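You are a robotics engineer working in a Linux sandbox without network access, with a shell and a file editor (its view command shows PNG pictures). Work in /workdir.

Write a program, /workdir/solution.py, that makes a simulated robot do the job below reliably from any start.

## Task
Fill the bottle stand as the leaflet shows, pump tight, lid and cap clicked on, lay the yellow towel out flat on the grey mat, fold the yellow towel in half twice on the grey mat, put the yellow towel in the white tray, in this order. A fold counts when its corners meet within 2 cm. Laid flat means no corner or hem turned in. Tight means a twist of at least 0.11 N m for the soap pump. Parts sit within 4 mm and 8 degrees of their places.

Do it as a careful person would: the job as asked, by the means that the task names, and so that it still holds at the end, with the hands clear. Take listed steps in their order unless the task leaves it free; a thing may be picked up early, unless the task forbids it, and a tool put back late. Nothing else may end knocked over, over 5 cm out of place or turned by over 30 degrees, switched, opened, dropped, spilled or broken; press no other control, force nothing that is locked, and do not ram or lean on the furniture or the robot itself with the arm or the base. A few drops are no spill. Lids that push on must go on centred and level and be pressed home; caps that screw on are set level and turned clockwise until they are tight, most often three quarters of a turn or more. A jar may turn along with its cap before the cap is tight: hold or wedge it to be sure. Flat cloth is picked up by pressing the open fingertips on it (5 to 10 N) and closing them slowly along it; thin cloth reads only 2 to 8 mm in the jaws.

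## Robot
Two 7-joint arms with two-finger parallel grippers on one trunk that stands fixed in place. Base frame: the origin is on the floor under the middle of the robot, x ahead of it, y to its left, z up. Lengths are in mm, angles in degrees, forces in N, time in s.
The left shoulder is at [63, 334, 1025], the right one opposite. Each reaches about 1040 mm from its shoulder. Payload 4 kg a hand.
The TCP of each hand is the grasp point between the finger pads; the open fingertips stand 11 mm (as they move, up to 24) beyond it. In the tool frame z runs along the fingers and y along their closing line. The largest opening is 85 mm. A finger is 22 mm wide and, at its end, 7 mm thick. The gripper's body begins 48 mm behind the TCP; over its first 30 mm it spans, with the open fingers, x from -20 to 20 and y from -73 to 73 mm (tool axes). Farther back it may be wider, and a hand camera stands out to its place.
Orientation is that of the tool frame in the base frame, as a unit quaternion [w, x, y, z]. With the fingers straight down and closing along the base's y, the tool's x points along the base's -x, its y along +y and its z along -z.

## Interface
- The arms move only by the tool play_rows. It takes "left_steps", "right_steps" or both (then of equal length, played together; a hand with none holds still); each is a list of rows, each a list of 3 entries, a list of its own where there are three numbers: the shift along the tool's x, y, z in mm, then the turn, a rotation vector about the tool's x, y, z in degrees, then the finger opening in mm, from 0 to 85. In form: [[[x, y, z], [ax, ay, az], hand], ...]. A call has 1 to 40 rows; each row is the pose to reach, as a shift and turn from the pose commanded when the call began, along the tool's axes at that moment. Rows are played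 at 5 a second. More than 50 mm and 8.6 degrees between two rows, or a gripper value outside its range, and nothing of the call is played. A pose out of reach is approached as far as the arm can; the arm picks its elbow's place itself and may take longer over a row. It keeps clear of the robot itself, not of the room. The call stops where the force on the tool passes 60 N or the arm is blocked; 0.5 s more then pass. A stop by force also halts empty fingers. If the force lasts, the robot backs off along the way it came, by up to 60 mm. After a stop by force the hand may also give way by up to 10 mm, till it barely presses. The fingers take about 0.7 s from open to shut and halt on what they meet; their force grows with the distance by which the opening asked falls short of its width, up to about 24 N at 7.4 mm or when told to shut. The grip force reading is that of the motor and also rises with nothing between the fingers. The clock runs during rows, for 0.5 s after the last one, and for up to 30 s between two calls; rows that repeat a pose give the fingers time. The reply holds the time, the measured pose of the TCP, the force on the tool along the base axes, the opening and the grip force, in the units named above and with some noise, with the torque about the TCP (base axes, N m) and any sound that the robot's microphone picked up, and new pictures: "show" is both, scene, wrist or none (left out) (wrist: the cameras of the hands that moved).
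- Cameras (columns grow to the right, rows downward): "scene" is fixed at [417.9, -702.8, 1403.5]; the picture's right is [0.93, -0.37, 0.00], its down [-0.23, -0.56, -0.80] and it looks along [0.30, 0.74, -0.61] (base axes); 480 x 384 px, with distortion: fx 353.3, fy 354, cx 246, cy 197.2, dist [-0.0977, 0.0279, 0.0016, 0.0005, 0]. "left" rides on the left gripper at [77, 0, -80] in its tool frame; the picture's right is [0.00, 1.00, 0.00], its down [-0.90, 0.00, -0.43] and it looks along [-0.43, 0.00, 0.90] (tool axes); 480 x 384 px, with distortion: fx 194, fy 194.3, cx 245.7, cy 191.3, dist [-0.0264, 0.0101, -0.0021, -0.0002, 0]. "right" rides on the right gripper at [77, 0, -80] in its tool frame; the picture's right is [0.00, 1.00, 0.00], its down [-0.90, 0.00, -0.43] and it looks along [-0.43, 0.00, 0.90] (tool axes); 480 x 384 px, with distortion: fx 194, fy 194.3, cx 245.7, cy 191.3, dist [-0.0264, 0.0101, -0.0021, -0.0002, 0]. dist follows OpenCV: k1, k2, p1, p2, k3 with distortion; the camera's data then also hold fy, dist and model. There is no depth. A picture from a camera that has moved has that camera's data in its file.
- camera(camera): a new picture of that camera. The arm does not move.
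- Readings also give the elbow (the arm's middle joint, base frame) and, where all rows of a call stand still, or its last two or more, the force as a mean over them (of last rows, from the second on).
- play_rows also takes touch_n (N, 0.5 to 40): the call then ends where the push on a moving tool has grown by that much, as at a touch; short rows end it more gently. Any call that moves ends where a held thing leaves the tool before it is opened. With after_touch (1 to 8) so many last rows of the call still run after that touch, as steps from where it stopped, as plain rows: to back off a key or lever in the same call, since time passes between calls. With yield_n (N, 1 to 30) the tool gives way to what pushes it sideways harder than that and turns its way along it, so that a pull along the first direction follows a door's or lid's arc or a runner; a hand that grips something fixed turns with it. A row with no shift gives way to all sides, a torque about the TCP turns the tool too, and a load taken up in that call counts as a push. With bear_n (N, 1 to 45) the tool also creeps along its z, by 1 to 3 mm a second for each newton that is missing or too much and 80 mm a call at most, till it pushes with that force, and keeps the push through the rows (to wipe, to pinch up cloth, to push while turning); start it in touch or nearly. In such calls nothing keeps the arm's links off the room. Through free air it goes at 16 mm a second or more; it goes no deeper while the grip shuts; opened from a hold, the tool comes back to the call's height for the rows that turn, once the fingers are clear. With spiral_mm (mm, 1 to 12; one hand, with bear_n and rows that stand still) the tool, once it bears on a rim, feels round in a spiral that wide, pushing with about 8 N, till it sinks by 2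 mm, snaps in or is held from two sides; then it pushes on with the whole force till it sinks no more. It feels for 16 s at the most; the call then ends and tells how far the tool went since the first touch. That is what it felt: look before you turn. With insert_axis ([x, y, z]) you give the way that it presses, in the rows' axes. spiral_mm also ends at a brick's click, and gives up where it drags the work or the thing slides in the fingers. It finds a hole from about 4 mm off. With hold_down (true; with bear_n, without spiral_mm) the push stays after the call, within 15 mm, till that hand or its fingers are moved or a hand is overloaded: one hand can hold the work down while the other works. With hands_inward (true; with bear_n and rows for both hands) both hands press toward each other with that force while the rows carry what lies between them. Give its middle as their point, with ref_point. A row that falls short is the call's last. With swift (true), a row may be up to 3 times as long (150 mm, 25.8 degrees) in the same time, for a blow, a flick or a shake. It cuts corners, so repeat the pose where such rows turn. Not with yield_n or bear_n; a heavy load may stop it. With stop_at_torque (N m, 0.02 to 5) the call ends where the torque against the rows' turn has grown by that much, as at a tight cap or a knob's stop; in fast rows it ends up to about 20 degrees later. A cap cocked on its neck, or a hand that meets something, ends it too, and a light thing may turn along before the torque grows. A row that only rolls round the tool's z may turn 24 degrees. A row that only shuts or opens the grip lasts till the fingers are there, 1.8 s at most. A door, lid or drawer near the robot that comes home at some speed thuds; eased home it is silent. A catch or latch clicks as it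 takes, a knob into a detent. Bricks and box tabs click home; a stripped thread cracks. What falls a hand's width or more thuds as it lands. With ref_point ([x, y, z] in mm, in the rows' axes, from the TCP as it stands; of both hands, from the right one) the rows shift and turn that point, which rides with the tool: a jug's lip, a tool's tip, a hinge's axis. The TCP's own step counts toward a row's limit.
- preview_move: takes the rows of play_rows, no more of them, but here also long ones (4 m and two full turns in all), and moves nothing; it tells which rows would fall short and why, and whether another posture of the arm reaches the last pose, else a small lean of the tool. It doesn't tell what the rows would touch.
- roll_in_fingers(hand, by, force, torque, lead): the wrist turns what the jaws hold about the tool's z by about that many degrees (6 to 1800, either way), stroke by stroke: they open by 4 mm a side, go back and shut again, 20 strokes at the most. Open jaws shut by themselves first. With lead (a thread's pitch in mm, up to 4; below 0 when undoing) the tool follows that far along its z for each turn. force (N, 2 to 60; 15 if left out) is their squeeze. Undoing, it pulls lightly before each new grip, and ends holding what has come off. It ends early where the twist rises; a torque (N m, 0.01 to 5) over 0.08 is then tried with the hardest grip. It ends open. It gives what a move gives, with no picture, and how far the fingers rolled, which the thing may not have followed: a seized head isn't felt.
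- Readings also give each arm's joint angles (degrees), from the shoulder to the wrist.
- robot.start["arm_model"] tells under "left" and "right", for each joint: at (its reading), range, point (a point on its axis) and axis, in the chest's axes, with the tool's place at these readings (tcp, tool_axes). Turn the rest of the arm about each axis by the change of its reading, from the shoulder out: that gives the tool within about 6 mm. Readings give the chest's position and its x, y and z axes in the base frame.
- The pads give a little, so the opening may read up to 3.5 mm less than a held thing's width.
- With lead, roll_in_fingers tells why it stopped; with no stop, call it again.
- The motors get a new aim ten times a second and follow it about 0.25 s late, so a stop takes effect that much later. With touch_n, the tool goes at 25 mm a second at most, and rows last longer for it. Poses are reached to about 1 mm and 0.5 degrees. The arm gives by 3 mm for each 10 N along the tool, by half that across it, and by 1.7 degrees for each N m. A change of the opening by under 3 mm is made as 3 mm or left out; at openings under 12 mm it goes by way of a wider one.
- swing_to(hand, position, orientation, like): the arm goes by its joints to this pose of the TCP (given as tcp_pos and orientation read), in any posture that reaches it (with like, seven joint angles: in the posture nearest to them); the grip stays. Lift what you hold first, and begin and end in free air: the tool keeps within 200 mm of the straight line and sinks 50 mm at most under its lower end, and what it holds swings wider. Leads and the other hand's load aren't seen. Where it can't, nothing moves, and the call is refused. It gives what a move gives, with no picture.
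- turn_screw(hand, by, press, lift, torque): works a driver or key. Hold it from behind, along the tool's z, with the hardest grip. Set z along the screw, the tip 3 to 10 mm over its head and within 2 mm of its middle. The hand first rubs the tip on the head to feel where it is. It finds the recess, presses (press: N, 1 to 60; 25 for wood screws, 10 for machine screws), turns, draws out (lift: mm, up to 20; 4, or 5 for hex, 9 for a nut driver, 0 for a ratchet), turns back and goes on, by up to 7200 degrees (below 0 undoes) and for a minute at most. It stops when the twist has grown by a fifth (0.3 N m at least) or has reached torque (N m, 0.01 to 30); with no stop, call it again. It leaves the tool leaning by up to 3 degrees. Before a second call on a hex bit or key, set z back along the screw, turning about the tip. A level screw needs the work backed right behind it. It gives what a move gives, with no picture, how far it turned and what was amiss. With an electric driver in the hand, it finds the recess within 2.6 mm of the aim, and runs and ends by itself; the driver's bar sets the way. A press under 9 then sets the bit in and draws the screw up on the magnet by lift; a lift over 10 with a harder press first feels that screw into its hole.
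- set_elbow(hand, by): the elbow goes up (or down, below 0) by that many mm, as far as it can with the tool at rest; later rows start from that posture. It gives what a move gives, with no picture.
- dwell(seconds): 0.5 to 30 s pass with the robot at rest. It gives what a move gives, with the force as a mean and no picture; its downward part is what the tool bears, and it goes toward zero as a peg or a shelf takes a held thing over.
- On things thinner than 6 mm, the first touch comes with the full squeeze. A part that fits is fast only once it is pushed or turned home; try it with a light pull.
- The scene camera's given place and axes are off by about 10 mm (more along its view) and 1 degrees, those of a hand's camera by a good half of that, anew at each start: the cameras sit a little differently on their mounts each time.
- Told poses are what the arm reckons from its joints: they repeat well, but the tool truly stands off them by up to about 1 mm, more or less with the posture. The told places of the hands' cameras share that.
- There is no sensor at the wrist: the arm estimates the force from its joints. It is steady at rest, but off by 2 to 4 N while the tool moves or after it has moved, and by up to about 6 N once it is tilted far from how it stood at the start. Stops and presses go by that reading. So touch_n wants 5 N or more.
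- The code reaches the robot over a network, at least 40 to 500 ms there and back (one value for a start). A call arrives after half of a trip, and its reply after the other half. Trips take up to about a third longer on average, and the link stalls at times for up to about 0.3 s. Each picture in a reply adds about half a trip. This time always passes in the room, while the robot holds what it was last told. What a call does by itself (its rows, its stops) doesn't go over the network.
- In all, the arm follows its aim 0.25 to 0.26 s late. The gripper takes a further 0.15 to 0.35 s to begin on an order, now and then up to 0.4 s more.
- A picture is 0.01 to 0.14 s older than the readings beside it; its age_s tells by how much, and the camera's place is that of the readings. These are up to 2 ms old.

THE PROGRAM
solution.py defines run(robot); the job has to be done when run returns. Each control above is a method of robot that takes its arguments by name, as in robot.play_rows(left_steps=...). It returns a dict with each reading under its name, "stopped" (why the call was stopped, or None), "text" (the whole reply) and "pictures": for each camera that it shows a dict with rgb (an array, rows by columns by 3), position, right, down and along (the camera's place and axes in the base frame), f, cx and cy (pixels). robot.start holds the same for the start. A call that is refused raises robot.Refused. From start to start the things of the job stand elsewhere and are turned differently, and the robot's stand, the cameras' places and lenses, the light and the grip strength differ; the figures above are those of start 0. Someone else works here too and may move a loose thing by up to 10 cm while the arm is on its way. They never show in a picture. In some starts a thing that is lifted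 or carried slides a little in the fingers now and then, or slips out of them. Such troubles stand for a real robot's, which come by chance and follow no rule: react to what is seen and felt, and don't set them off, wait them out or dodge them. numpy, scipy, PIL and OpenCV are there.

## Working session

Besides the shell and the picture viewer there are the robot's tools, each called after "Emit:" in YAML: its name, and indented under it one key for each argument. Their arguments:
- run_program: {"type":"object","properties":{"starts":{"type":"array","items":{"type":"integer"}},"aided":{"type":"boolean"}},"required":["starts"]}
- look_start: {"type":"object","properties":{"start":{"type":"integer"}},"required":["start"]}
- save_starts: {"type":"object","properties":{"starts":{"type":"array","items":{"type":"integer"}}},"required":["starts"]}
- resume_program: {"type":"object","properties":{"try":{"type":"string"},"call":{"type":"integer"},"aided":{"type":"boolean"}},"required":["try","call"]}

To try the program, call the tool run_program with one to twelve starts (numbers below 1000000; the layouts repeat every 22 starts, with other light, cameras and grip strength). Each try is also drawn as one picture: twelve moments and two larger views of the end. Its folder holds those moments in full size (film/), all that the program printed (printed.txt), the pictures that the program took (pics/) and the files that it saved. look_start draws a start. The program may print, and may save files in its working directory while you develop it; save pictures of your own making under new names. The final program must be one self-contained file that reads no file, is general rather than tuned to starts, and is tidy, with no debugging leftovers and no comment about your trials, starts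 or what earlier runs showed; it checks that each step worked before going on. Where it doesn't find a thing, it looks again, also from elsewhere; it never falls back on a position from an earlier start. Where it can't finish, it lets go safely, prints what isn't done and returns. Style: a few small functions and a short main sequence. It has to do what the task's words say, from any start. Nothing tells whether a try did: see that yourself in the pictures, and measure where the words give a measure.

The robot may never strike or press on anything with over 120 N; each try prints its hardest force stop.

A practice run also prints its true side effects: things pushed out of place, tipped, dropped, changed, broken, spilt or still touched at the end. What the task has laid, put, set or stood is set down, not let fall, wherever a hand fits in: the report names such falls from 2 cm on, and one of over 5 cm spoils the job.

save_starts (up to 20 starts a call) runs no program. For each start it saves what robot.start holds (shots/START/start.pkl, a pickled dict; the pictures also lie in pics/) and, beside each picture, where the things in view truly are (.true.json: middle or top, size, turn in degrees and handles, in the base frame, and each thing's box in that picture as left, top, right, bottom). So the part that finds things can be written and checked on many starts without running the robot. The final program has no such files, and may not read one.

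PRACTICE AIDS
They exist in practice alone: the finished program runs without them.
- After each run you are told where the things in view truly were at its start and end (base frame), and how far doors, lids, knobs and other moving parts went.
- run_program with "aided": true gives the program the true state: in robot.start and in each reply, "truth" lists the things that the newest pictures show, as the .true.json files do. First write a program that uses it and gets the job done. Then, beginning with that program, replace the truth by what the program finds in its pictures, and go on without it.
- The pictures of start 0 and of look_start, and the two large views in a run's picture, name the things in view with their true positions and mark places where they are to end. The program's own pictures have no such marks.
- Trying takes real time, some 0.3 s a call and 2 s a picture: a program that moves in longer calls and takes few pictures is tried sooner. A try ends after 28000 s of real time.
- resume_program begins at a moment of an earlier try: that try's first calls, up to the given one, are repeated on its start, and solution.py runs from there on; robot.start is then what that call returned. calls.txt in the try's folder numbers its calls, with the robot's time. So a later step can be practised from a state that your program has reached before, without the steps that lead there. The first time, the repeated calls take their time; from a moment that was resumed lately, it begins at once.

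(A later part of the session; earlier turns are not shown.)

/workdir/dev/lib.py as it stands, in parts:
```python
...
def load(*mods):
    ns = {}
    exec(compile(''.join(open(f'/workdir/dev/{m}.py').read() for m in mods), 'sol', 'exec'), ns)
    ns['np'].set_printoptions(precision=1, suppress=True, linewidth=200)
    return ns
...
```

```bash
cd /workdir; cat dev/m_motion.py
```

```text
from functools import lru_cache

import cv2
import numpy as np
from scipy import ndimage
from scipy.optimize import least_squares
from scipy.spatial.transform import Rotation

UP = np.array([0.0, 0.0, 1.0])
UPPER_ARM, FOREARM, WRIST = 420.8, 314.4, 309.5


class Trouble(Exception):
    """A step did not work."""


# ---------------------------------------------------------------- geometry

def norm(v):
    return np.linalg.norm(v, axis=-1)


def unit(v):
    v = np.asarray(v, float)
    return v / np.maximum(norm(v), 1e-9)[..., None]


def wrap(angle, period=360.0):
    return (angle + period / 2) % period - period / 2


def heading(v):
    return np.degrees(np.arctan2(v[1], v[0]))


def toward(azimuth):
    return np.array([np.cos(np.radians(azimuth)), np.sin(np.radians(azimuth)), 0.0])


def at_height(p, z):
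    return np.array([p[0], p[1], z], float)


def turn(vector):
    """Rotation matrix of a rotation vector in degrees."""
    return cv2.Rodrigues(np.radians(np.asarray(vector, float)))[0]


def turn_of(R):
    return np.degrees(Rotation.from_matrix(R).as_rotvec())


def cross(a, b):
    return np.array([a[1] * b[2] - a[2] * b[1], a[2] * b[0] - a[0] * b[2], a[0] * b[1] - a[1] * b[0]])


def swing_between(a, b):
    """The smallest rotation that takes one direction to another."""
    axis = cross(a, b)
    return turn(unit(axis) * np.degrees(np.arctan2(norm(axis), a @ b)))


def level(v):
    """The direction of a vector seen from above."""
    return unit(at_height(v, 0))


def lean(azimuth, tilt):
    """The rotation that swings fingers from straight down toward the azimuth."""
    return turn(-tilt * toward(azimuth + 90))


def aim(azimuth, tilt=0.0):
    """Tool axes: camera side toward the azimuth, fingers leaning that way from straight down."""
    return lean(azimuth, tilt) @ turn(azimuth * UP) @ np.diag([1.0, -1.0, -1.0])


def blend(first, second, share):
    return first @ turn(turn_of(first.T @ second) * share)


def chain(corners, count):
    """Points spread along each leg of a broken line."""
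    corners = np.asarray(corners, float)
    return np.concatenate([np.linspace(a, b, count) for a, b in zip(corners[:-1], corners[1:])])


# ---------------------------------------------------------------- arms

def tip_length(opening):
    """How far the fingertips stand beyond the TCP."""
    return np.sqrt(57.15 ** 2 - (opening / 2 - 5.5) ** 2) - 32.6


@lru_cache(None)
def hand_shape(opening):
    """Points on the outside of the gripper and its camera, in tool axes."""
    y, tip, shut = opening / 2, tip_length(opening), 1 - opening / 85
    outer = chain([(11, y, tip), (11, y + 7, tip), (11, y + 13, tip - 37), (14, y + 33, tip - 48),
                   (14, 73 - 8 * shut, 24 * shut - 87), (20, 38, -95)], 5)
    inner = chain([(11, y, tip), (11, y, tip - 37), (19, y + 2, tip - 44), (19, 12, -48), (19, 0, -48)], 3)
    parts = [np.r_[outer, inner] * (x, side, 1) for x in (-1, 0, 1) for side in (-1, 1)]
    for x, y, z in (((-55, -30), (-18, 18), (-115, -78)), ((60, 97), (-20, 20), (-115, -80)),
                    ((35, 80), (-45, 45), (-160, -130))):
        parts.append(np.stack(np.meshgrid(*(np.linspace(*span, 3) for span in (x, y, z))), -1).reshape(-1, 3))
    parts += [np.array([radius * toward(a) + z * UP for a in range(0, 360, 30)])
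              for radius, z in ((38, -78), (42, -120), (46, -170), (46, -220))]
    return np.concatenate(parts)


def hand_points(p, R, opening):
    return p + hand_shape(round(opening)) @ R.T


def room(points, posts):
    """The least gap between points and upright posts, given as rows of x, y, radius and top."""
    if not len(posts):
        return np.inf
    posts = np.asarray(posts, float)
    beside = norm(points[:, None, :2] - posts[:, :2]) - posts[:, 2]
    above = points[:, None, 2] - posts[:, 3]
    return np.where((beside > 0) & (above > 0), np.hypot(beside, above), np.maximum(beside, above)).min()


class Hand:
    """One arm: the pose it was last told, what it reads and what it can reach."""

    def __init__(self, rig, name):
        self.rig, self.name = rig, name
        start = rig.reply
        model = start["arm_model"][name]
        self.shoulder = start["chest position"] + np.array(model["point"][1]) @ start["chest axes"]
        self.base_sign = np.sign(model["axis"][0][2])
        self.roll_sign = np.sign(np.dot(model["axis"][6], model["tool_axes"][2]))
        self.opening = min(85.0, self.read("width"))
        self.p, self.R = self.pose()
        self.mount = np.zeros(6)
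        outward = 15 * np.sign(self.shoulder[1])
        self.rest = self.shoulder + 400 * toward(outward) + 10 * UP, aim(outward, 10)

    def read(self, what):
        return np.array(self.rig.reply[f"{self.name}_{what}"], float)

    def pose(self):
        return self.read("tcp_pos"), Rotation.from_quat(np.roll(self.read("orientation"), -1)).as_matrix()

    def bearing(self, point):
        return heading(point - self.shoulder)

    def posture(self, p, R):
        """Stretch, wrist bend, roll of the last joint, roll of forearm plus tool, and the elbow at its highest."""
        wrist = p - WRIST * R[:, 2]
        stretch = norm(wrist - self.shoulder)
        line = (wrist - self.shoulder) / stretch
        along = min(UPPER_ARM, (stretch ** 2 + UPPER_ARM ** 2 - FOREARM ** 2) / (2 * stretch))
        side = unit([-line[1], line[0], 0])
        elbow = self.shoulder + along * line + np.sqrt(UPPER_ARM ** 2 - along ** 2) * unit(UP - line[2] * line)
        fore = unit(wrist - elbow)
        hinge = cross(fore, R[:, 2])
        hinge = hinge * np.sign(hinge @ side) + 0.15 * side
        carried = swing_between(fore, R[:, 2]) @ side
        last, whole = (np.degrees(np.arctan2(-v @ R[:, 0], -v @ R[:, 1])) for v in (hinge, carried))
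        return stretch, np.degrees(np.arccos(np.clip(fore @ R[:, 2], -1, 1))), last, whole, elbow

    def ease(self, p, R):
        """Room to the nearest limit of the arm: 1 is comfortable, under 0 out of reach."""
        stretch, bend, last, whole, _ = self.posture(p, R)
        return min((731 - stretch) / 40, (stretch - 300) / 40, (114 - bend) / 15,
                   (170 - max(abs(last), abs(whole))) / 30, 1.0)

    def within_reach(self, p, R):
        """The axes, leant away from the shoulder as far as a stretched arm needs."""
        for tilt in range(0, 60, 2):
            leant = lean(self.bearing(p), tilt) @ R
            if norm(p - WRIST * leant[:, 2] - self.shoulder) < 724:
                break
        return leant

    def spine(self, p, R):
        """Points along the middle of arm, gripper and camera."""
        elbow = self.posture(p, R)[4]
        return np.r_[chain([self.shoulder, elbow, p - WRIST * R[:, 2], p - 40 * R[:, 2]], 8), [p + R @ (60, 0, -110)]]

    def line(self, start, end):
        """The straight way between two poses, rolling the way round that the last joint allows, and its turn."""
        (p0, R0), (p1, R1) = start[:2], end[:2]
        tip = turn_of(swing_between(R0[:, 2], R1[:, 2]))
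        roll = turn_of((turn(tip) @ R0).T @ R1)[2]

        def at(share):
            return p0 + (p1 - p0) * share, turn(tip * share) @ R0 @ turn(roll * share * UP)

        if abs(roll) + norm(tip) > 20:
            rolls = [self.posture(*at(share))[3] for share in np.linspace(0, 1, 9)]
            roll -= 360 * np.round(np.unwrap(rolls, period=360)[-1] / 360)
        return at, np.hypot(roll, norm(tip))


class Rig:
    """The robot, with its newest readings and moves in the base frame."""

    def __init__(self, robot):
        self.robot, self.reply = robot, robot.start
        self.hands = self.left, self.right = Hand(self, "left"), Hand(self, "right")

    def other(self, hand):
        return self.right if hand is self.left else self.left

    def call(self, hand, control, **arguments):
        """Uses a control that moves one arm by itself."""
        self.reply = getattr(self.robot, control)(hand=hand.name, **arguments)
        hand.p, hand.R = hand.pose()

    def play(self, tracks, **options):
        """Plays {hand: [(place, axes, opening), ...]}; tells why it stopped, or None."""
        for first in range(0, len(next(iter(tracks.values()))), 40):
            rows = {h.name + "_steps": [[((p - h.p) @ h.R).tolist(), turn_of(h.R.T @ R).tolist(), float(g)]
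                                        for p, R, g in track[first:first + 40]] for h, track in tracks.items()}
            self.reply = self.robot.play_rows(**rows, **options)
            stop = self.reply["stopped"] or ("out of reach" if "short by" in self.reply["text"] else None)
            for hand, track in tracks.items():
                hand.p, hand.R, hand.opening = track[first:first + 40][-1]
                if stop or "bear_n" in options:
                    hand.p, hand.R = hand.pose()
            if stop:
                return stop
        return None

    def tracks(self, ways, step, swing):
        """Rows through {hand: [(place, axes, opening), ...]}; None keeps a value."""
        tracks = {hand: [(hand.p, hand.R, hand.opening)] for hand in ways}
        for goals in zip(*ways.values()):
            legs, count = {}, 1
            for hand, goal in zip(ways, goals):
                last = tracks[hand][-1]
                goal = [old if new is None else new for new, old in zip(goal, last)]
                at, turned = hand.line(last, goal)
                legs[hand] = at, goal[2]
                count = max(count, int(np.ceil(max(norm(goal[0] - last[0]) / step, turned / swing))))
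            for hand, (at, opening) in legs.items():
                tracks[hand] += [(*at(k / count), opening) for k in range(1, count + 1)]
        return {hand: track[1:] for hand, track in tracks.items()}

    def follow(self, ways, step=40.0, swing=7.0, **options):
        """Moves through way points; any stop is trouble."""
        stop = self.play(self.tracks(ways, step, swing), **options)
        if stop:
            raise Trouble(f"a move stopped: {stop}")

    def go(self, hand, p=None, R=None, opening=None, **options):
        self.follow({hand: [(p, R, opening)]}, **options)

    def travel(self, goals, height, step=75.0, swing=15.0):
        """Takes {hand: (place, axes, opening)} there through free air at a safe height, and lets the arms settle."""
        ways = {}
        for hand, (p, R, opening) in goals.items():
            rise, over = at_height(hand.p, max(hand.p[2], height)), at_height(p, max(p[2], height))
            ways[hand] = [(rise, hand.R, None), (over, R, opening), (p, R, None), (p, R, None)]
        tracks = self.tracks(ways, step, swing)
        tracks = {hand: [(p, hand.within_reach(p, R), g) for p, R, g in track[:-2]] + track[-2:]
                  for hand, track in tracks.items()}
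        stop = self.play(tracks, swift=True)
        if stop:
            raise Trouble(f"a move stopped: {stop}")

    def swing(self, hand, p, R):
        """Goes to a pose by the joints, ending with the elbow up."""
        _, bend, last, _, elbow = hand.posture(p, R)
        upper, wrist = elbow - hand.shoulder, p - WRIST * R[:, 2]
        like = [hand.base_sign * heading(upper), np.degrees(np.arccos(unit(upper)[2])), 0,
                np.degrees(np.arccos(unit(upper) @ unit(wrist - elbow))), 0, bend, hand.roll_sign * last]
        self.call(hand, "swing_to", position=np.asarray(p, float).tolist(), like=np.array(like).tolist(),
                  orientation=np.roll(Rotation.from_matrix(R).as_quat(), 1).tolist())
```

```bash
cd /workdir; cat dev/m_view.py dev/devlog.py dev/lib.py dev/x7.py; cat tools/vm.py tools/sum.sh
```

```text
# ---------------------------------------------------------------- pictures

class Frame:
    """Level axes on the table: ahead, to the left and up."""

    def __init__(self, origin, azimuth):
        self.origin, self.azimuth = np.array(origin, float), azimuth
        self.axes = turn(azimuth * UP)
        self.ahead, self.left = self.axes[:, 0], self.axes[:, 1]

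    def at(self, ahead, left, up=0.0):
        return self.origin + np.stack(np.broadcast_arrays(ahead, left, up), -1) @ self.axes.T

    def local(self, points):
        return (np.asarray(points) - self.origin) @ self.axes

    def grid(self, reach, pitch):
        """Points of a square map: rows run ahead, columns to the left."""
        ticks = np.arange(-reach, reach + pitch / 2, pitch)
        return self.at(ticks[:, None], ticks[None, :])


class View:
    """A picture, with the place and lens of its camera."""

    def __init__(self, picture, on_hand):
        self.rgb = picture["rgb"].astype(np.float32)
        self.told = np.array(picture["position"], float), np.array([picture[k] for k in ("right", "down", "along")], float).T
        self.position, self.axes = self.told
        self.focus = np.array([picture["f"], picture["fy"]])
        self.centre = np.array([picture["cx"], picture["cy"]])
        self.dist = np.array(picture["dist"], float)
        self.on_hand = on_hand

    def mounted(self, mount):
        """Corrects the camera's place by a shift and a turn in its own axes."""
        position, axes = self.told
        self.position, self.axes = position + axes @ mount[:3], axes @ turn(mount[3:6])
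        return self

    def flat(self, points):
        local = (points - self.position) @ self.axes
        return np.clip(local[..., :2] / np.maximum(local[..., 2:], 1.0), -1.6, 1.6)

    def project(self, points):
        x, y = np.moveaxis(self.flat(points), -1, 0)
        k1, k2, p1, p2, k3 = self.dist
        r2 = x * x + y * y
        radial = 1 + r2 * (k1 + r2 * (k2 + r2 * k3))
        return self.centre + self.focus * np.stack([x * radial + 2 * p1 * x * y + p2 * (r2 + 2 * x * x),
                                                    y * radial + 2 * p2 * x * y + p1 * (r2 + 2 * y * y)], -1)

    def shows(self, points):
        """Which points lie in the picture and clear of the camera's own open fingers."""
        pixels = self.project(points)
        inside = ((pixels > 1) & (pixels < np.array(self.rgb.shape[1::-1]) - 2)).all(-1)
        if not self.on_hand:
            return inside
        x, y = np.moveaxis(self.flat(points), -1, 0)
        return inside & (y < np.interp(abs(x), [0.2, 0.24, 0.55, 1.3], [0.75, 0.13, 0.13, 0.7]))

    def read(self, pixels):
        """Colours at pixel places."""
        return np.stack([ndimage.map_coordinates(self.rgb[..., c], [pixels[..., 1], pixels[..., 0]], order=1, mode="nearest")
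                         for c in range(3)], -1)

    def colours(self, points):
        return self.read(self.project(points))

    def rays(self, pixels):
        flat = cv2.undistortPoints(((np.reshape(pixels, (-1, 1, 2)) - self.centre) / self.focus), np.eye(3), self.dist)[:, 0]
        return np.c_[flat, np.ones(len(flat))] @ self.axes.T

    def on_level(self, pixels, z):
        rays = self.rays(pixels)
        return self.position + rays * ((z - self.position[2]) / rays[:, 2])[:, None]


def tints(rgb):
    """Red and blue against green, as logarithms, and green itself."""
    red, green, blue = np.moveaxis(rgb + 4.0, -1, 0)
    return np.log(red / green), np.log(blue / green), green


def is_table(rgb):
    red, blue, green = tints(rgb)
    return (red < -0.19) & (abs(blue) < 0.17) & (green > 45)


def is_mat(rgb):
    red, blue, green = tints(rgb)
    return (abs(red) < 0.15) & (blue > -0.1) & (blue < 0.2) & (green > 45) & (green < 150)


def find_edges(view, points, tangents, reach, step_at):
    """Near each point of an outline, the pixel where step_at(inner colour, outer colour) is largest.

    The tangents run anticlockwise as the camera sees them.
    """
    pixels = view.project(points)
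    along = unit(view.project(points + tangents) - pixels)
    outward = np.stack([-along[:, 1], along[:, 0]], -1)
    offsets = np.arange(-reach - 1.5, reach + 1.75, 0.5)
    profile = sum(view.read(pixels[:, None] + offsets[:, None] * outward[:, None] + shift * along[:, None])
                  for shift in (-1, 0, 1)) / 3
    steps = step_at(profile[:, :-6], profile[:, 6:])
    best = np.clip(steps.argmax(1), 1, steps.shape[1] - 2)
    before, peak, after = (steps[np.arange(len(best)), best + k] for k in (-1, 0, 1))
    offset = offsets[best + 3] + 0.25 * (after - before) / np.maximum(2 * peak - before - after, 1e-6)
    good = (peak > 0) & (peak >= np.maximum(before, after)) & view.shows(points)
    return pixels + offset[:, None] * outward, outward, good


def fit_outline(views, outline, guess, spread, step_at, reaches):
    """Fits outline(values, view) -> (points, tangents) to edges; gives the values and the share of it that was seen."""
    values = guess = np.array(guess, float)
    for reach in reaches:
        found = [find_edges(view, *outline(values, view), reach, step_at) for view in views]

        def gaps(values):
            return np.concatenate([((view.project(points) - pixels) * outward).sum(1)[good] for view, points, (pixels, outward, good)
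                                   in zip(views, [outline(values, view)[0] for view in views], found)])

        values = least_squares(lambda v: np.r_[gaps(v), 0.5 * (v - guess) / spread], values,
                               loss="cauchy", f_scale=reach / 5, x_scale=spread).x
    return values, (abs(gaps(values)) < 0.8).sum() / max(1, sum(view.shows(outline(values, view)[0]).sum() for view in views))


def box_outline(frame, length, width, thickness, view, count=24):
    """The outline of a flat box whose top is centred on the frame: the foot of each side that the view sees, else its top."""
    points, tangents = [], []
    for (a, b), half, span in (((1, 0), length, width), ((0, 1), width, length), ((-1, 0), length, width), ((0, -1), width, length)):
        outward, along = frame.axes @ (a, b, 0), frame.axes @ (-b, a, 0)
        drop = thickness * np.clip((view.position - frame.origin) @ outward - half / 2, 0, 1)
        middle = frame.origin + outward * half / 2 - drop * UP
        points.append(middle + np.linspace(-0.45, 0.45, count)[:, None] * span * along)
        tangents.append(np.tile(along, (count, 1)))
    return np.concatenate(points), np.concatenate(tangents)


# ---------------------------------------------------------------- the mat and the cameras' mounts

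MAT_SIZE, MAT_THICKNESS, MAT_HEIGHT = 380.0, 4.0, 744.0


def spot_mat(views):
    """The mat's frame, roughly, or None."""
    pitch = 8.0
    grid = Frame((600, 0, MAT_HEIGHT), 0).grid(1100, pitch)
    grey = np.zeros(grid.shape[:2], np.float32)
    for view in views:
        colours = view.colours(grid)
        grey += view.shows(grid) * (1.0 * is_mat(colours) - is_table(colours))
    grey = np.clip(grey, -1, 1)
    window = Frame((0, 0, 0), 0).grid(40 * pitch, pitch)
    best = 0.9, None
    for azimuth in range(0, 90, 3):
        out = abs(Frame((0, 0, 0), azimuth).local(window)).max(-1) - MAT_SIZE / 2
        inside, border = out < 0, (out > 0) & (out < 32)
        score = cv2.filter2D(grey, -1, (inside / inside.sum() - border / border.sum()).astype(np.float32))
        if score.max() > best[0]:
            middle = grid[np.unravel_index(score.argmax(), score.shape)]
            best = score.max(), Frame(middle, heading(middle) + wrap(azimuth - heading(middle), 90))
    return best[1]


def mat_step(inner, outer):
    return (outer - inner) @ np.array([-0.5, 1.0, 0.5]) * (is_mat(inner) & is_table(outer))


def calibrate(views, mat, mat_spread):
    """The mat's frame and the error of the camera's mount that explain the mat's edges in all views."""
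    def outline(v, view):
        return box_outline(Frame(v[:3], v[3]), v[4], v[4], MAT_THICKNESS, view.mounted(v[5:]))

    values, seen = fit_outline(views, outline, [*mat.origin, mat.azimuth, MAT_SIZE, *np.zeros(6)],
                               np.array([*mat_spread, 0.5, 6, 6, 6, 0.6, 0.6, 0.6]), mat_step, (20, 8, 3, 2))
    return Frame(values[:3], values[3]), values[5:], seen


def sight(hand, target, distance, azimuth, tilt):
    """A pose whose camera sees the target clear of the fingers, as near to the wanted one as the arm reaches."""
    for extra in range(0, 45, 3):
        for share in (1.0, 0.8, 0.6):
            R = aim(hand.bearing(target) + share * wrap(azimuth - hand.bearing(target)), tilt + extra)
            p = target - R @ (77 - 0.05 * distance, 0, distance - 80)
            if hand.ease(p, R) > 0.2:
                return p, R
    raise Trouble("no pose to look from")

# ---- development aids
import os, time, pickle, json, re
START = int(re.search(r'start(\d+)', os.getcwd()).group(1)) if re.search(r'start(\d+)', os.getcwd()) else -1
_LOG = open('log.txt', 'a') if START >= 0 else None
np.set_printoptions(precision=1, suppress=True, linewidth=200)
def log(*a):
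    print(*a, file=_LOG, flush=True)
class Spy:
    def __init__(s, robot):
        s._r = robot; s.start = robot.start; s.Refused = robot.Refused; s.n = 0; s.t0 = time.time(); s.last = robot.start; s.truth = robot.start.get('truth'); s.k = 0
    def __getattr__(s, name):
        def call(**kw):
            try:
                r = getattr(s._r, name)(**kw)
            except s.Refused as e:
                log('REFUSED', name, e); raise
            s.n += 1
            if 'time_s' in r: s.last = r
            if r.get('truth') is not None: s.truth = r['truth']
            hs = [h for h in ('left', 'right') if h + '_steps' in kw or kw.get('hand') == h]
            o = {k: (v if not isinstance(v, list) else np.round(v, 2).tolist()) for k, v in kw.items() if not k.endswith('_steps')}
            msg = f"#{s.n} t={r.get('time_s')} rt={time.time()-s.t0:.0f} {name} {o}"
            if 'time_s' in r:
                for h in hs:
                    msg += f" | {h[0]} n={len(kw.get(h+'_steps',[]))} p={r[h+'_tcp_pos']} w={r[h+'_width']} gf={r[h+'_grip_force']} F={r[h+'_ft_force']} Tz={r[h+'_torque'][2]} q={np.round(r[h+'_joint angles']).astype(int).tolist()}"
            extra = [l for l in r['text'].split('\n') if not re.match(r'(left_|right_|chest|time_s|taken|left joints allow|right joints allow)', l)]
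            log(msg, ('STOP ' + str(r['stopped'])) if r['stopped'] else '', *extra)
            for cam, pic in r['pictures'].items():
                s.k += 1
                os.makedirs('v', exist_ok=True)
                pickle.dump({'cam': cam, 'pic': pic, 'state': {k: v for k, v in s.last.items() if k not in ('pictures', 'arm_model', 'truth')}, 'truth': r.get('truth')}, open(f'v/{s.n:03d}_{cam}.pkl', 'wb'))
            return r
        return call
    def thing(s, name, key='centre'):
        return next((t for t in s.truth if t['name'] == name and key in t), None)
import glob, json, pickle, sys, os
def load(*mods):
    ns = {}
    exec(compile(''.join(open(f'/workdir/dev/{m}.py').read() for m in mods), 'sol', 'exec'), ns)
    ns['np'].set_printoptions(precision=1, suppress=True, linewidth=200)
    return ns
def shot(n):
    s = pickle.load(open(f'/workdir/shots/{n}/start.pkl', 'rb'))
    T = {}
    for cam in ('scene', 'left', 'right'):
        for t in json.load(open(f'/workdir/shots/{n}/pics/000_{cam}.true.json'))['things']:
            T.setdefault(t['name'], {}).update(t)
    return s, T
def pics(run):
    out = {}
    for l in open(f'/workdir/runs/{run}/log.txt'):
        if l.startswith('PIC'):
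            _, n, cam, tag = l.rstrip().split(' ', 3)
            out[cam, tag] = f'/workdir/runs/{run}/v/{int(n):03d}_{cam}.pkl'
    return out
def pk(f): return pickle.load(open(f, 'rb'))
def calibrated(ns, run):
    """views by (cam, tag), with mounts"""
    n = int(run.split('start')[1]); s, _ = shot(n % 22); P = pics(run); np = ns['np']
    T = pk(f'/workdir/runs/{run}/T.pkl'); m = T['grey mat']; F = ns['Frame'](m['top'], m['yaw'] + 90); out = {}
    for cam in ('left', 'right'):
        vs = {k: ns['View'](pk(f)['pic'], True) for k, f in P.items() if k[0] == cam}
        if not vs: continue
        mat, mount, seen = ns['calibrate']([v for k, v in vs.items() if k[1].startswith('cal')], F, (20, 20, 0.05, 3))
        out.update({k: v.mounted(mount) for k, v in vs.items()})
    return out, T, F

def run(robot):
    robot = Spy(robot); rig = Rig(robot); L, R = rig.hands
    T = {}
    for t in robot.start['truth']: T.setdefault(t['name'], {}).update(t)
    mat = spot_mat([View(p, c != 'scene') for c, p in robot.start['pictures'].items()])
    for h in rig.hands: rig.swing(h, *h.rest)
    def look(h, target, dist, az, tilt, tag):
        try:
            rig.travel({h: (*sight(h, np.array(target, float), dist, az, tilt), 85)}, 930)
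        except Trouble as e:
            log('TROUBLE', tag, e); return
        robot.camera(camera=h.name); log('PIC', robot.n, h.name, tag)
        for t in robot.truth: T.setdefault(t['name'], {}).update(t)
    near = min(rig.hands, key=lambda h: norm(h.shoulder - mat.at(0, 320)))
    for h in ([R] if near is R else [R, L]):
        b = h.bearing(mat.origin); corner = min((mat.at(-150, s * 150) for s in (1, -1)), key=lambda p: norm(p - h.shoulder))
        for k, (tg, d, az, tl) in enumerate([(mat.origin, 400, 0, 18), (mat.origin, 370, 45, 25), (mat.origin, 370, -45, 25), (corner, 270, -100, 5), (corner, 270, 0, 40), (corner, 270, 100, 5)]):
            look(h, tg, d, b + az, tl, f'cal{k}')
        if h is R:
            look(h, mat.at(200, -270), 300, h.bearing(mat.at(200, -270)), 20, 'towel')
            look(h, mat.at(-80, -350), 300, h.bearing(mat.at(-80, -350)), 15, 'tray')
        if h is not near: rig.travel({h: (*h.rest, 85)}, 930)
    h = near; a = mat.azimuth
    for k, (u, v, d, az, tl) in enumerate([(-70, 380, 380, 0, 12), (-90, 380, 330, 55, 35), (-90, 380, 330, -55, 35), (-20, 400, 280, -90, 10), (-20, 360, 280, 90, 10), (45, 323, 260, 0, 12)]):
        look(h, mat.at(u, v), d, a + az, tl, f'sur{k}')
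    for name in ('soap pump', 'soap bottle', 'freshener jar', 'gargle bottle', 'vented lid', 'dosing cap'):
        c = np.array(T[name]['centre']); top = 905 - c[2]
        look(h, c, top + 80, h.bearing(c), 3, name + ' top')
    # side views from over the mat / table edge
    for name in ('soap pump', 'soap bottle', 'freshener jar', 'gargle bottle'):
        c = np.array(T[name]['centre'])
        look(h, c, 290, h.bearing(c) + 35, 48, name + ' side')
    pickle.dump(T, open('T.pkl', 'wb'))
import sys,cv2,numpy as np,pickle,glob
# usage: vm.py out cols scale files(.pkl)...
out,cols,sc=sys.argv[1],int(sys.argv[2]),float(sys.argv[3]); ims=[]
for f in sys.argv[4:]:
    if f.endswith('.pkl'): im=np.ascontiguousarray(pickle.load(open(f,'rb'))['pic']['rgb'][...,::-1])
    else: im=cv2.imread(f)
    im=cv2.resize(im,None,fx=sc,fy=sc,interpolation=cv2.INTER_CUBIC if sc>1 else cv2.INTER_AREA)
    p=f.split('/'); cv2.putText(im,(p[1].split('start')[-1]+':' if p[0]=='runs' else '')+p[-1][:-4],(3,12),0,0.45,(0,255,255),1)
    ims.append(im)
H=max(i.shape[0] for i in ims); W=max(i.shape[1] for i in ims)
ims=[cv2.copyMakeBorder(i,0,H-i.shape[0],0,W-i.shape[1],0) for i in ims]
while len(ims)%cols: ims.append(np.zeros_like(ims[0]))
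cv2.imwrite(out,np.vstack([np.hstack(ims[r:r+cols]) for r in range(0,len(ims),cols)]))
r=$1; shift
for s in "$@"; do echo "== $s: $(grep 'TRUTH dragged' runs/${r}_start$s/log.txt | sed 's/.*\]\], //' | tr '\n' ' ')"; grep -v '^#' runs/${r}_start$s/log.txt | sed -n '/^MODE/,$p' | grep -E '^(MODE|PINCH|F1|F2|F3|CMODE|no ease)' | tr '\n' ' ' | sed "s/\.0\b//g;s/'//g;s/left/l/g;s/right/r/g;s/PINCH/P/g;s/, /,/g"; echo; done
```

```bash
cd /workdir; cat dev/xc.py dev/x6.py; ls runs | tr '\n' ' '; ls runs/013_start0 runs/013_start0/v; grep PIC runs/013_start0/log.txt | tr '\n' ';'
```

```text
FAST = dict(step=80, swing=15, swift=True)
def lean(az, tilt): return turn(-tilt * toward(az + 90))
def pinch_pose(point, A, opening=0):
    """TCP for which the middle of the fingertips is over the point and their lowest edge at its height."""
    return point - A[:, 2] * tip_length(opening) + A[:, 0] * 9 * np.clip(A[2, 0] * 8, -1, 1) + UP * abs(A[2, 1]) * (opening / 2 + 7)

def lean_for(hand, point, az, least=0, want=0.3, base=None):
    best = None
    for tilt in range(least, 60, 2):
        A = aim(az, tilt) if base is None else lean(az, tilt) @ base
        e = min(hand.ease(pinch_pose(point + h * UP, A, 30), A) for h in (0, 40))
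        if e >= want: return A
        if best is None or e > best[0]: best = e, A
    log('no ease', hand.name, point, az, best[0])
    return best[1]

def pinch(rig, goals, opening=44, force=8, lift=30, hover=3, shift=None):
    rig.move({h: (pinch_pose(p + 40 * UP, A, opening), A, opening) for h, (p, A) in goals.items()}, **FAST)
    rig.move({h: (pinch_pose(p + hover * UP, A, opening), A, opening) for h, (p, A) in goals.items()}, step=15)
    for h in goals:
        if shift is None: rows = [(h.p, h.R, w) for w in [opening] * 3 + [0, 0]]
        else: rows = [(h.p + shift[h] * f * opening / 2, h.R, opening * (1 - f)) for f in (0, 0, 0, .2, .4, .6, .8, 1, 1, 1)]
        rig.play({h: rows}, bear_n=force, insert_axis=(-UP @ h.R).tolist())
    if lift: rig.move({h: (h.p + lift * UP, None, None) for h in goals}, step=15)
    log('PINCH', {h.name: float(h.read('width')) for h in goals})
    return all(h.read('width') > 1 for h in goals)

def truth(robot, tag, cam='right'):
    robot.camera(camera=cam)
    t = robot.thing('yellow towel'); log('TRUTH', tag, t and (np.array(t['own_corners']).astype(int).tolist(), t['lies_open'], t['top_z']))
    return np.array(t['own_corners']) if t else None

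def carry(rig, ways, **kw):
    """ways: hand -> [(point, R)], linear between way points"""
    tr = {h: [] for h in ways}; prev = {h: (h.p, h.R) for h in ways}
    for i in range(len(next(iter(ways.values())))):
        seg = {h: (pinch_pose(np.array(w[i][0], float), w[i][1]), w[i][1]) for h, w in ways.items()}
        n = int(np.ceil(max(max(norm(seg[h][0] - prev[h][0]) / kw.get('step', 30), norm(turn_of(prev[h][1].T @ seg[h][1])) / 8, 1) for h in ways)))
        for h in ways:
            rv = turn_of(prev[h][1].T @ seg[h][1])
            tr[h] += [(prev[h][0] + (seg[h][0] - prev[h][0]) * k / n, prev[h][1] @ turn(rv * k / n), h.opening) for k in range(1, n + 1)]
        prev = seg
    return rig.play(tr)

def blend(A, B, f): return A @ turn(turn_of(A.T @ B) * f)

def release(rig, hands, opening=44, back=None):
    rig.move({h: (h.p + UP * abs(h.R[2, 1]) * opening / 2, None, opening) for h in hands})
    rig.play({h: [(h.p + d * (-h.R[:, 2] if back is None else back) + e * UP, h.R, opening) for d, e in ((15, 0), (35, 5), (45, 35), (45, 70))] for h in hands})

def across(hand, point, inward, side=0, want=0.15, sides=(1, -1)):
    """closing along `inward`, fingers pointing inward by `side`, leaning along the edge as little as reach allows"""
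    best = None
    for tilt in sorted(range(-56, 57, 2), key=abs):
        for s in sides:
            az = heading(inward) + 90 * s
            A = lean(heading(inward), side) @ aim(az, tilt)
            e = min(hand.ease(pinch_pose(point + h * UP, A, 30), A) for h in (0, 30))
            if best is None or e > best[0]: best = e, A
        if best[0] >= want: return best[1]
    log('no ease', hand.name, point, best[0])
    return best[1]

def pinch2(rig, goals, opening=44, force=8, lift=15, hover=3):
    """goals: hand -> (point under the inner fingertip's pad edge, inward, R)"""
    def pose(p, inward, A, up):
        y = A[:, 1] * np.sign(A[:, 1] @ inward)
        return p + up * UP - y * opening / 2 - A[:, 2] * tip_length(opening) + A[:, 0] * 9 * np.clip(A[2, 0] * 8, -1, 1), y
    rig.move({h: (pose(p, t, A, 45)[0], A, opening) for h, (p, t, A) in goals.items()}, **FAST)
    rig.move({h: (pose(p, t, A, hover)[0], A, opening) for h, (p, t, A) in goals.items()}, step=15)
    for h, (p, t, A) in goals.items():
        rows = [(h.p + t * f * opening / 2, h.R, opening * (1 - f)) for f in (0, 0, 0, .2, .4, .6, .8, 1, 1, 1)]
        rig.play({h: rows}, bear_n=force, insert_axis=(-UP @ h.R).tolist())
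    rig.move({h: (h.p + lift * UP, None, None) for h in goals}, step=15)
    log('PINCH', {h.name: float(h.read('width')) for h in goals})
    return min(h.read('width') for h in goals)

STARTS = [13, 20, 10, 3, 0, 9, 15, 19, 7, 8, 14, 17]
def run(robot):
    robot = Spy(robot); rig = Rig(robot); L, R = rig.hands
    V = STARTS.index(START)
    park = {L: (np.array([480., 430, 1000]), aim(0, 10)), R: (np.array([480., -330, 1000]), aim(0, 10))}
    for h in (L, R): rig.swing(h, *park[h])
    def look(tag):
        rig.move({R: ([640, 20, 980], aim(30, 20), 85), L: (*park[L], 85)}, **FAST)
        c = truth(robot, tag); return c, np.array(robot.thing('yellow towel')['centre'])
    def flat(v): return unit(at_height(v, 0))
    def name(c):
        far = sorted(np.argsort(c[:, 0])[2:], key=lambda k: -c[k][1]); near = sorted(np.argsort(c[:, 0])[:2], key=lambda k: -c[k][1])
        return far, near
    tw = robot.thing('yellow towel'); c = np.array(tw['own_corners']); cen = np.array(tw['centre'])
    t = flat(cen - c[3])
    for d in (52, 62, 75):
        P = at_height(c[3] + t * d, 747)
        if pinch2(rig, {R: (P, t, across(R, P, t))}, lift=40) > 2.6: break
        release(rig, [R])
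    Q = np.array([572., 208, 755]); B = across(R, Q, toward(-45))
    carry(rig, {R: [([700, 20, 850], blend(R.R, B, .5)), ([585, 185, 790], B), (Q, B)]})
    release(rig, [R], opening=30, back=toward(135) * .6)
    for attempt in range(3):
        c, cen = look('dragged')
        if attempt and robot.thing('yellow towel')['lies_open'] > 0.95: break
        i, j = name(c)[1]; w = flat(c[j] - c[i]); t = cross(UP, w); W = min(norm(c[i] - c[j]), 312) - 34
        if pinch2(rig, {h: (at_height(c[k], 747) + 32 * t + 16 * s * w, t, aim(heading(t) - s * 90)) for h, k, s in ((L, i, 1), (R, j, -1))}) < 2.5:
            release(rig, [L, R]); continue
        way = [(740, 960, 10), (880, 1050, 38), (895, 1025, 40), (860, 1000, 36), (760, 945, 24), (640, 830, 15), (560, 762, 15), (556, 754, 15)]
        if V % 2: way = [(680, 900, 10), (800, 1040, 30), (880, 1045, 38), (885, 1005, 38), (800, 975, 30), (700, 900, 20), (600, 790, 15), (556, 754, 15)]
        carry(rig, {h: [([x, 90 + s * W / 2, z], lean(0, t) @ aim(-s * 90)) for x, z, t in way] for h, s in ((L, 1), (R, -1))})
        release(rig, [L, R], opening=24, back=toward(180) * .6)
    far, near = name(c)
    d_in, side, end = [28, 36][V % 2], [0, 6][V // 2 % 2], [10, 16, 22][V // 4]
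    log('MODE', d_in, side, end)
    arc = lambda apex, end: ((0.1, 0.5 * apex), (0.35, apex), (0.6, apex), (0.88, 0.55 * apex), (1, end))
    goals, ways = {}, {}
    for n, (h, s) in enumerate(((L, 1), (R, -1))):
        a, b = at_height(c[near[n]], 747), at_height(c[far[n]], 747); t = flat(b - a); w = flat(c[near[1 - n]] - a)
        P, Q = a + d_in * t + 16 * w, b - (d_in - 9) * t + 16 * w; A = aim(-s * 90); B = lean_for(h, Q + 12 * UP, 0, 0, 0.12, A)
        goals[h] = (P, t, lean(0, side) @ A); ways[h] = [(P + (Q - P) * f + z * UP, blend(A, B, f)) for f, z in arc(90, end)]
    pinch2(rig, goals)
    carry(rig, ways, step=25); truth(robot, 'f1 held', 'left')
    release(rig, [L, R], opening=24, back=t)
    pairs = list(zip(near, far)); c0 = c
    c, cen = look('fold1'); log('F1', [np.round(c[a] - c[b]).tolist() for a, b in pairs], 'moved', [np.round(c[b] - c0[b])[:2].tolist() for a, b in pairs])
    # fold 2
    lft, rgt = [at_height((c[a] + c[b]) / 2, 753) for a, b in pairs]
    t = flat(rgt - lft); u = cross(UP, t); u = u * np.sign(u @ (cen - lft))
    along, d_in, side = [70, 55][V // 6], [28, 36, 44][V % 3], [14, 7][V // 3 % 2]
    log('F2MODE', along, d_in, side)
    P, Q = lft + along * u + d_in * t, rgt + along * u - (d_in - 12) * t
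    rig.go(R, *park[R], **FAST)
    A = across(L, P, t, side); B = across(L, Q + 25 * UP, t, -8)
    if pinch2(rig, {L: (P, t, A)}, hover=5) < 6:
        rig.go(L, L.p - 13 * UP); release(rig, [L]); pinch2(rig, {L: (P, t, A)}, hover=5, force=14)
    carry(rig, {L: [(P + (Q - P) * f + z * UP, blend(A, B, f)) for f, z in arc(100, 16)]}, step=25)
    truth(robot, 'f2 held', 'left')
    release(rig, [L], opening=28, back=t)
    c0 = c; c, cen = look('fold2'); log('F2', [np.round(c[a] - c[b]).tolist() for a, b in zip(*pairs)], 'all', np.round(c - c.mean(0))[:, :2].tolist())
    rig.go(R, at_height(cen, 880) - 70 * toward(20), aim(20, 25), **FAST); robot.camera(camera='right')
    # carry
    tray = at_height(robot.start['truth'][[k['name'] for k in robot.start['truth']].index('white tray')]['top'], 744) if 'top' in robot.start['truth'][[k['name'] for k in robot.start['truth']].index('white tray')] else at_height(robot.thing('white tray')['centre'], 744)
    q = c.mean(0); style = V % 4; log('CMODE', style)
    if style < 3:
        h = R; along, d_in, side, op = [(70, 40, 18, 60), (40, 34, 20, 50), (70, 50, 12, 70)][style]
        P = at_height(q + along * u - d_in * t, 765); A = across(R, P, -t, side)
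        pinch2(rig, {R: (P, -t, A)}, opening=op, hover=10, force=10, lift=25)
        Q = tray + (70 - along) * toward(0) + (75 - d_in + 15) * toward(-90); B = across(R, Q, toward(90), 35); out = toward(-90)
    else:
        h = L; rig.go(R, *park[R], **FAST); dg = unit(u - t)
        P = at_height(q + 24 * dg, 746); A = lean_for(L, P, heading(-dg), 0, 0.15)
        pinch(rig, {L: (P, A)}, opening=85, force=6, lift=25)
        out = toward(-45); Q = tray + 80 * out; B = lean_for(L, Q, -45, 0, 0.15)
    carry(rig, {h: [(at_height(P, 850) - 40 * out, A), (at_height(P, 960) - 60 * out, A)]}); truth(robot, 'lifted', 'scene')
    carry(rig, {h: [(Q - 150 * out + 200 * UP, blend(A, B, .3)), (Q - 130 * out + 135 * UP, blend(A, B, .3)), (Q - 50 * out + 75 * UP, B), (Q + 18 * UP, B)]}, step=25)
    release(rig, [h], opening=44, back=out * .3)
    rig.move({R: (tray + 150 * UP - 70 * toward(20), aim(20, 25), 85), L: (*park[L], 85)}, **FAST)
    c = truth(robot, 'tray'); log('F3', np.round(c - c.mean(0))[:, :2].tolist(), np.round(robot.thing('yellow towel')['centre'] - tray))
003_start18 004_start1 005_start1 006_start1 006_start10 006_start2 006_start3 006_start4 006_start9 007_start1 007_start13 007_start19 007_start3 007_start7 007_start9 008_start1 008_start13 008_start19 008_start3 008_start7 008_start9 009_start0 009_start1 009_start13 009_start14 009_start15 009_start17 009_start19 009_start20 009_start3 009_start7 009_start8 009_start9 010_start0 010_start10 010_start13 010_start15 010_start19 010_start20 010_start3 010_start9 011_start10 011_start13 011_start20 011_start25 011_start3 011_start32 011_start35 011_start42 011_start47 011_start54 011_start57 011_start64 012_start0 012_start10 012_start13 012_start14 012_start15 012_start17 012_start19 012_start20 012_start3 012_start7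 012_start8 012_start9 013_start0 013_start13 013_start18 013_start4 runs/013_start0:
T.pkl
calls.txt
film
film.png
log.txt
pics
printed.txt
solution.py
v

runs/013_start0/v:
004_right.pkl
006_right.pkl
008_right.pkl
010_right.pkl
012_right.pkl
014_right.pkl
016_right.pkl
019_left.pkl
021_left.pkl
023_left.pkl
025_left.pkl
027_left.pkl
029_left.pkl
031_left.pkl
033_left.pkl
035_left.pkl
037_left.pkl
039_left.pkl
041_left.pkl
043_left.pkl
045_left.pkl
047_left.pkl
049_left.pkl
051_left.pkl
053_left.pkl
055_left.pkl
058_left.pkl
PIC 4 right cal0;PIC 6 right cal1;PIC 8 right cal2;PIC 10 right cal3;PIC 12 right cal5;PIC 14 right towel;PIC 16 right tray;PIC 19 left cal0;PIC 21 left cal1;PIC 23 left cal2;PIC 25 left cal3;PIC 27 left cal5;PIC 29 left sur0;PIC 31 left sur1;PIC 33 left sur2;PIC 35 left sur3;PIC 37 left sur4;PIC 39 left sur5;PIC 41 left soap pump top;PIC 43 left soap bottle top;PIC 45 left freshener jar top;PIC 47 left gargle bottle top;PIC 49 left vented lid top;PIC 51 left dosing cap top;PIC 53 left soap pump side;PIC 55 left soap bottle side;PIC 58 left gargle bottle side;
```

```bash
cd /workdir; python3 - <<'E'
import json
d=json.load(open('shots/0/pics/000_scene.true.json'))
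for t in d['things']: print(t)
E
python3 tools/vm.py viz/a.png 4 0.9 $(for k in 'sur0' 'sur1' 'sur2' 'sur3' 'sur4' 'sur5' 'soap pump top' 'soap bottle side' ; do n=$(grep "PIC .* left $k\$" runs/013_start0/log.txt | awk '{print $2}'); printf "runs/013_start0/v/%03d_left.pkl " $n; done)
```

```text
{'name': 'soap bottle', 'centre': [667.0, 529.0, 791.0], 'size': [52.0, 52.0, 103.0], 'yaw': -99.0, 'tilt': 0, 'foot_top_z': [740.0, 843.0], 'box': [183, 115, 199, 144]}
{'name': 'freshener jar', 'centre': [548.0, 472.0, 767.0], 'size': [53.0, 53.0, 54.0], 'yaw': 105.0, 'tilt': 0, 'foot_top_z': [740.0, 794.0], 'box': [156, 138, 173, 157]}
{'name': 'gargle bottle', 'centre': [617.0, 323.0, 784.0], 'size': [41.0, 41.0, 88.0], 'yaw': 79.0, 'tilt': 0, 'foot_top_z': [740.0, 828.0], 'box': [186, 146, 200, 172]}
{'name': 'soap pump', 'centre': [675.0, 447.0, 763.0], 'size': [31.0, 50.0, 122.0], 'yaw': -154.0, 'tilt': 90, 'foot_top_z': [748.0, 779.0], 'box': [185, 136, 209, 153]}
{'name': 'vented lid', 'centre': [633.0, 634.0, 749.0], 'size': [53.0, 53.0, 18.0], 'yaw': 169.0, 'tilt': 0, 'foot_top_z': [740.0, 758.0], 'box': [172, 124, 185, 134]}
{'name': 'dosing cap', 'centre': [539.0, 321.0, 752.0], 'size': [34.0, 34.0, 24.0], 'yaw': -68.0, 'tilt': 0, 'foot_top_z': [740.0, 764.0], 'box': [166, 166, 177, 178]}
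{'name': 'yellow towel', 'centre': [925.0, -164.0, 758.0], 'corners': [[986.0, -266.0, 764.0], [988.0, -38.0, 745.0], [773.0, -96.0, 748.0], [836.0, -196.0, 748.0]], 'top_z': 795.0, 'own_corners': [[898.0, -189.0, 743.0], [948.0, -261.0, 743.0], [961.0, -50.0, 743.0], [773.0, -96.0, 748.0]], 'lies_open': 0.39, 'box': [289, 202, 396, 260]}
{'name': 'grey mat', 'top': [715.0, 90.0, 744.0], 'size': [380.0, 380.0], 'yaw': -90.0}
{'name': 'white tray', 'top': [632.0, -280.0, 744.0], 'size': [224.0, 224.0], 'yaw': -87.0}
{'name': 'pump holder', 'centre': [655.0, 410.0, 791.0], 'size': [59.0, 59.0, 102.0], 'yaw': -90.0, 'tilt': 0, 'foot_top_z': [740.0, 842.0], 'box': [192, 129, 206, 159]}
{'name': 'white tray', 'centre': [632.0, -280.0, 752.0], 'size': [230.0, 230.0, 25.0], 'yaw': -87.0, 'tilt': 0, 'foot_top_z': [740.0, 765.0], 'box': [206, 251, 343, 369]}
{'name': 'bottle stand', 'centre': [760.0, 413.0, 753.0], 'size': [202.0, 72.0, 26.0], 'yaw': -90.0, 'tilt': 0, 'foot_top_z': [740.0, 766.0], 'box': [207, 130, 242, 164]}
```

View /workdir/viz/a.png

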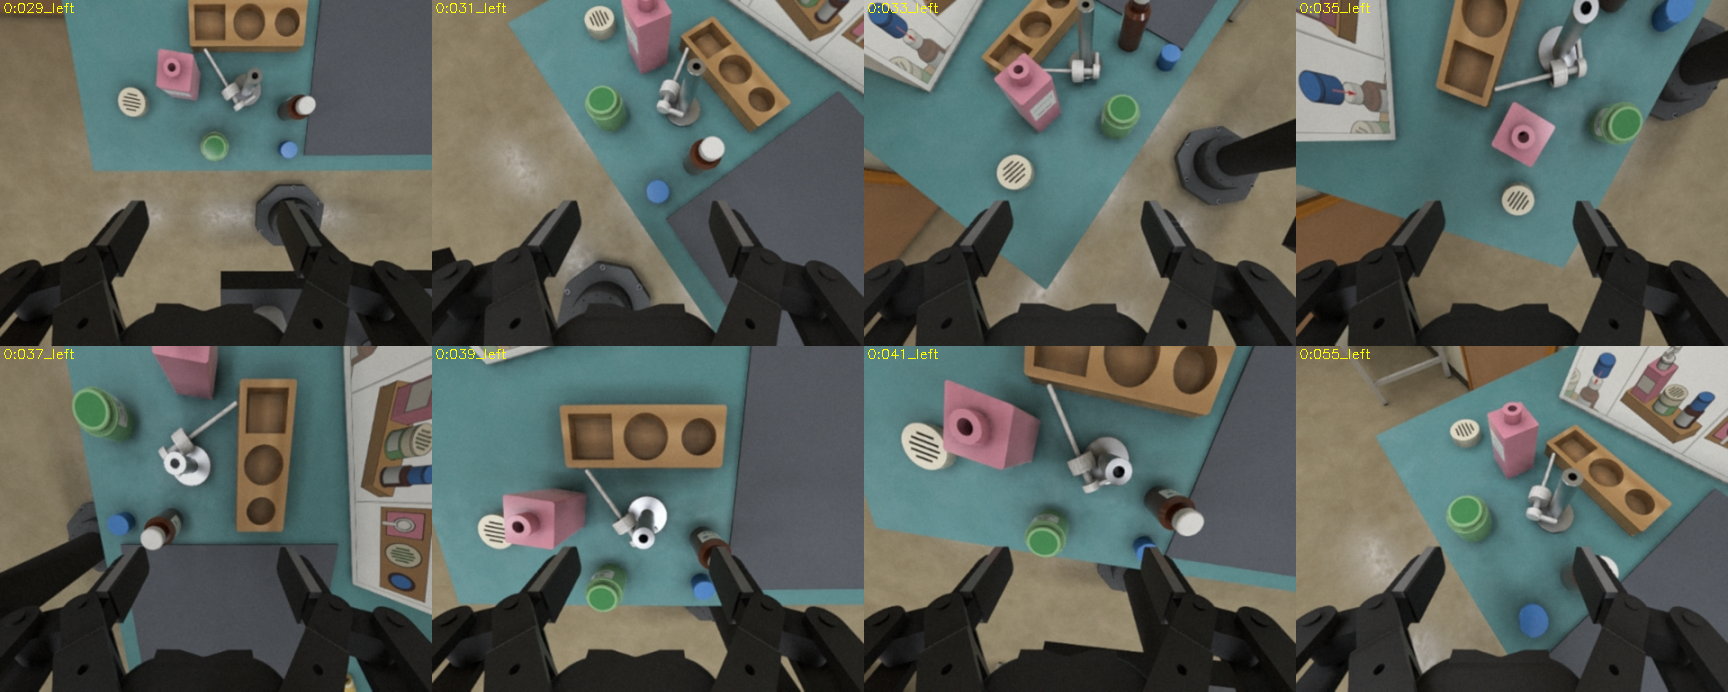

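View /workdir/start0/pics/000_left.png

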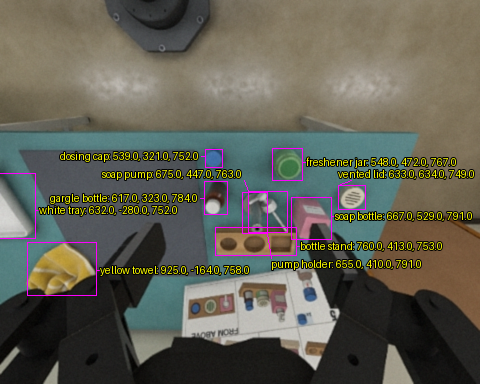

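```bash
cd /workdir; ls viz pics | head -60; cat runs/003_start18/printed.txt | head -20; ls runs/00[345]*/pics | head -60
```

```text
pics:

viz:
a.png
b.png
runs/003_start18/pics:
000_left.json
000_left.png
000_right.json
000_right.png
000_scene.json
000_scene.png

runs/004_start1/pics:
000_left.json
000_left.png
000_right.json
000_right.png
000_scene.json
000_scene.png
002_left.json
002_left.png
004_left.json
004_left.png
007_left.json
007_left.png
009_left.json
009_left.png
012_left.json
012_left.png
014_left.json
014_left.png
017_left.json
017_left.png
018_left.json
018_left.png
018_scene.json
018_scene.png

runs/005_start1/pics:
000_left.json
000_left.png
000_right.json
000_right.png
000_scene.json
000_scene.png
005_right.json
005_right.png
008_right.json
008_right.png
010_right.json
010_right.png
013_right.json
013_right.png
015_right.json
015_right.png
017_right.json
017_right.png
018_left.json
018_left.png
021_right.json
021_right.png
022_left.json
022_left.png
024_right.jsoncat: runs/003_start18/printed.txt: No such file or directory
```

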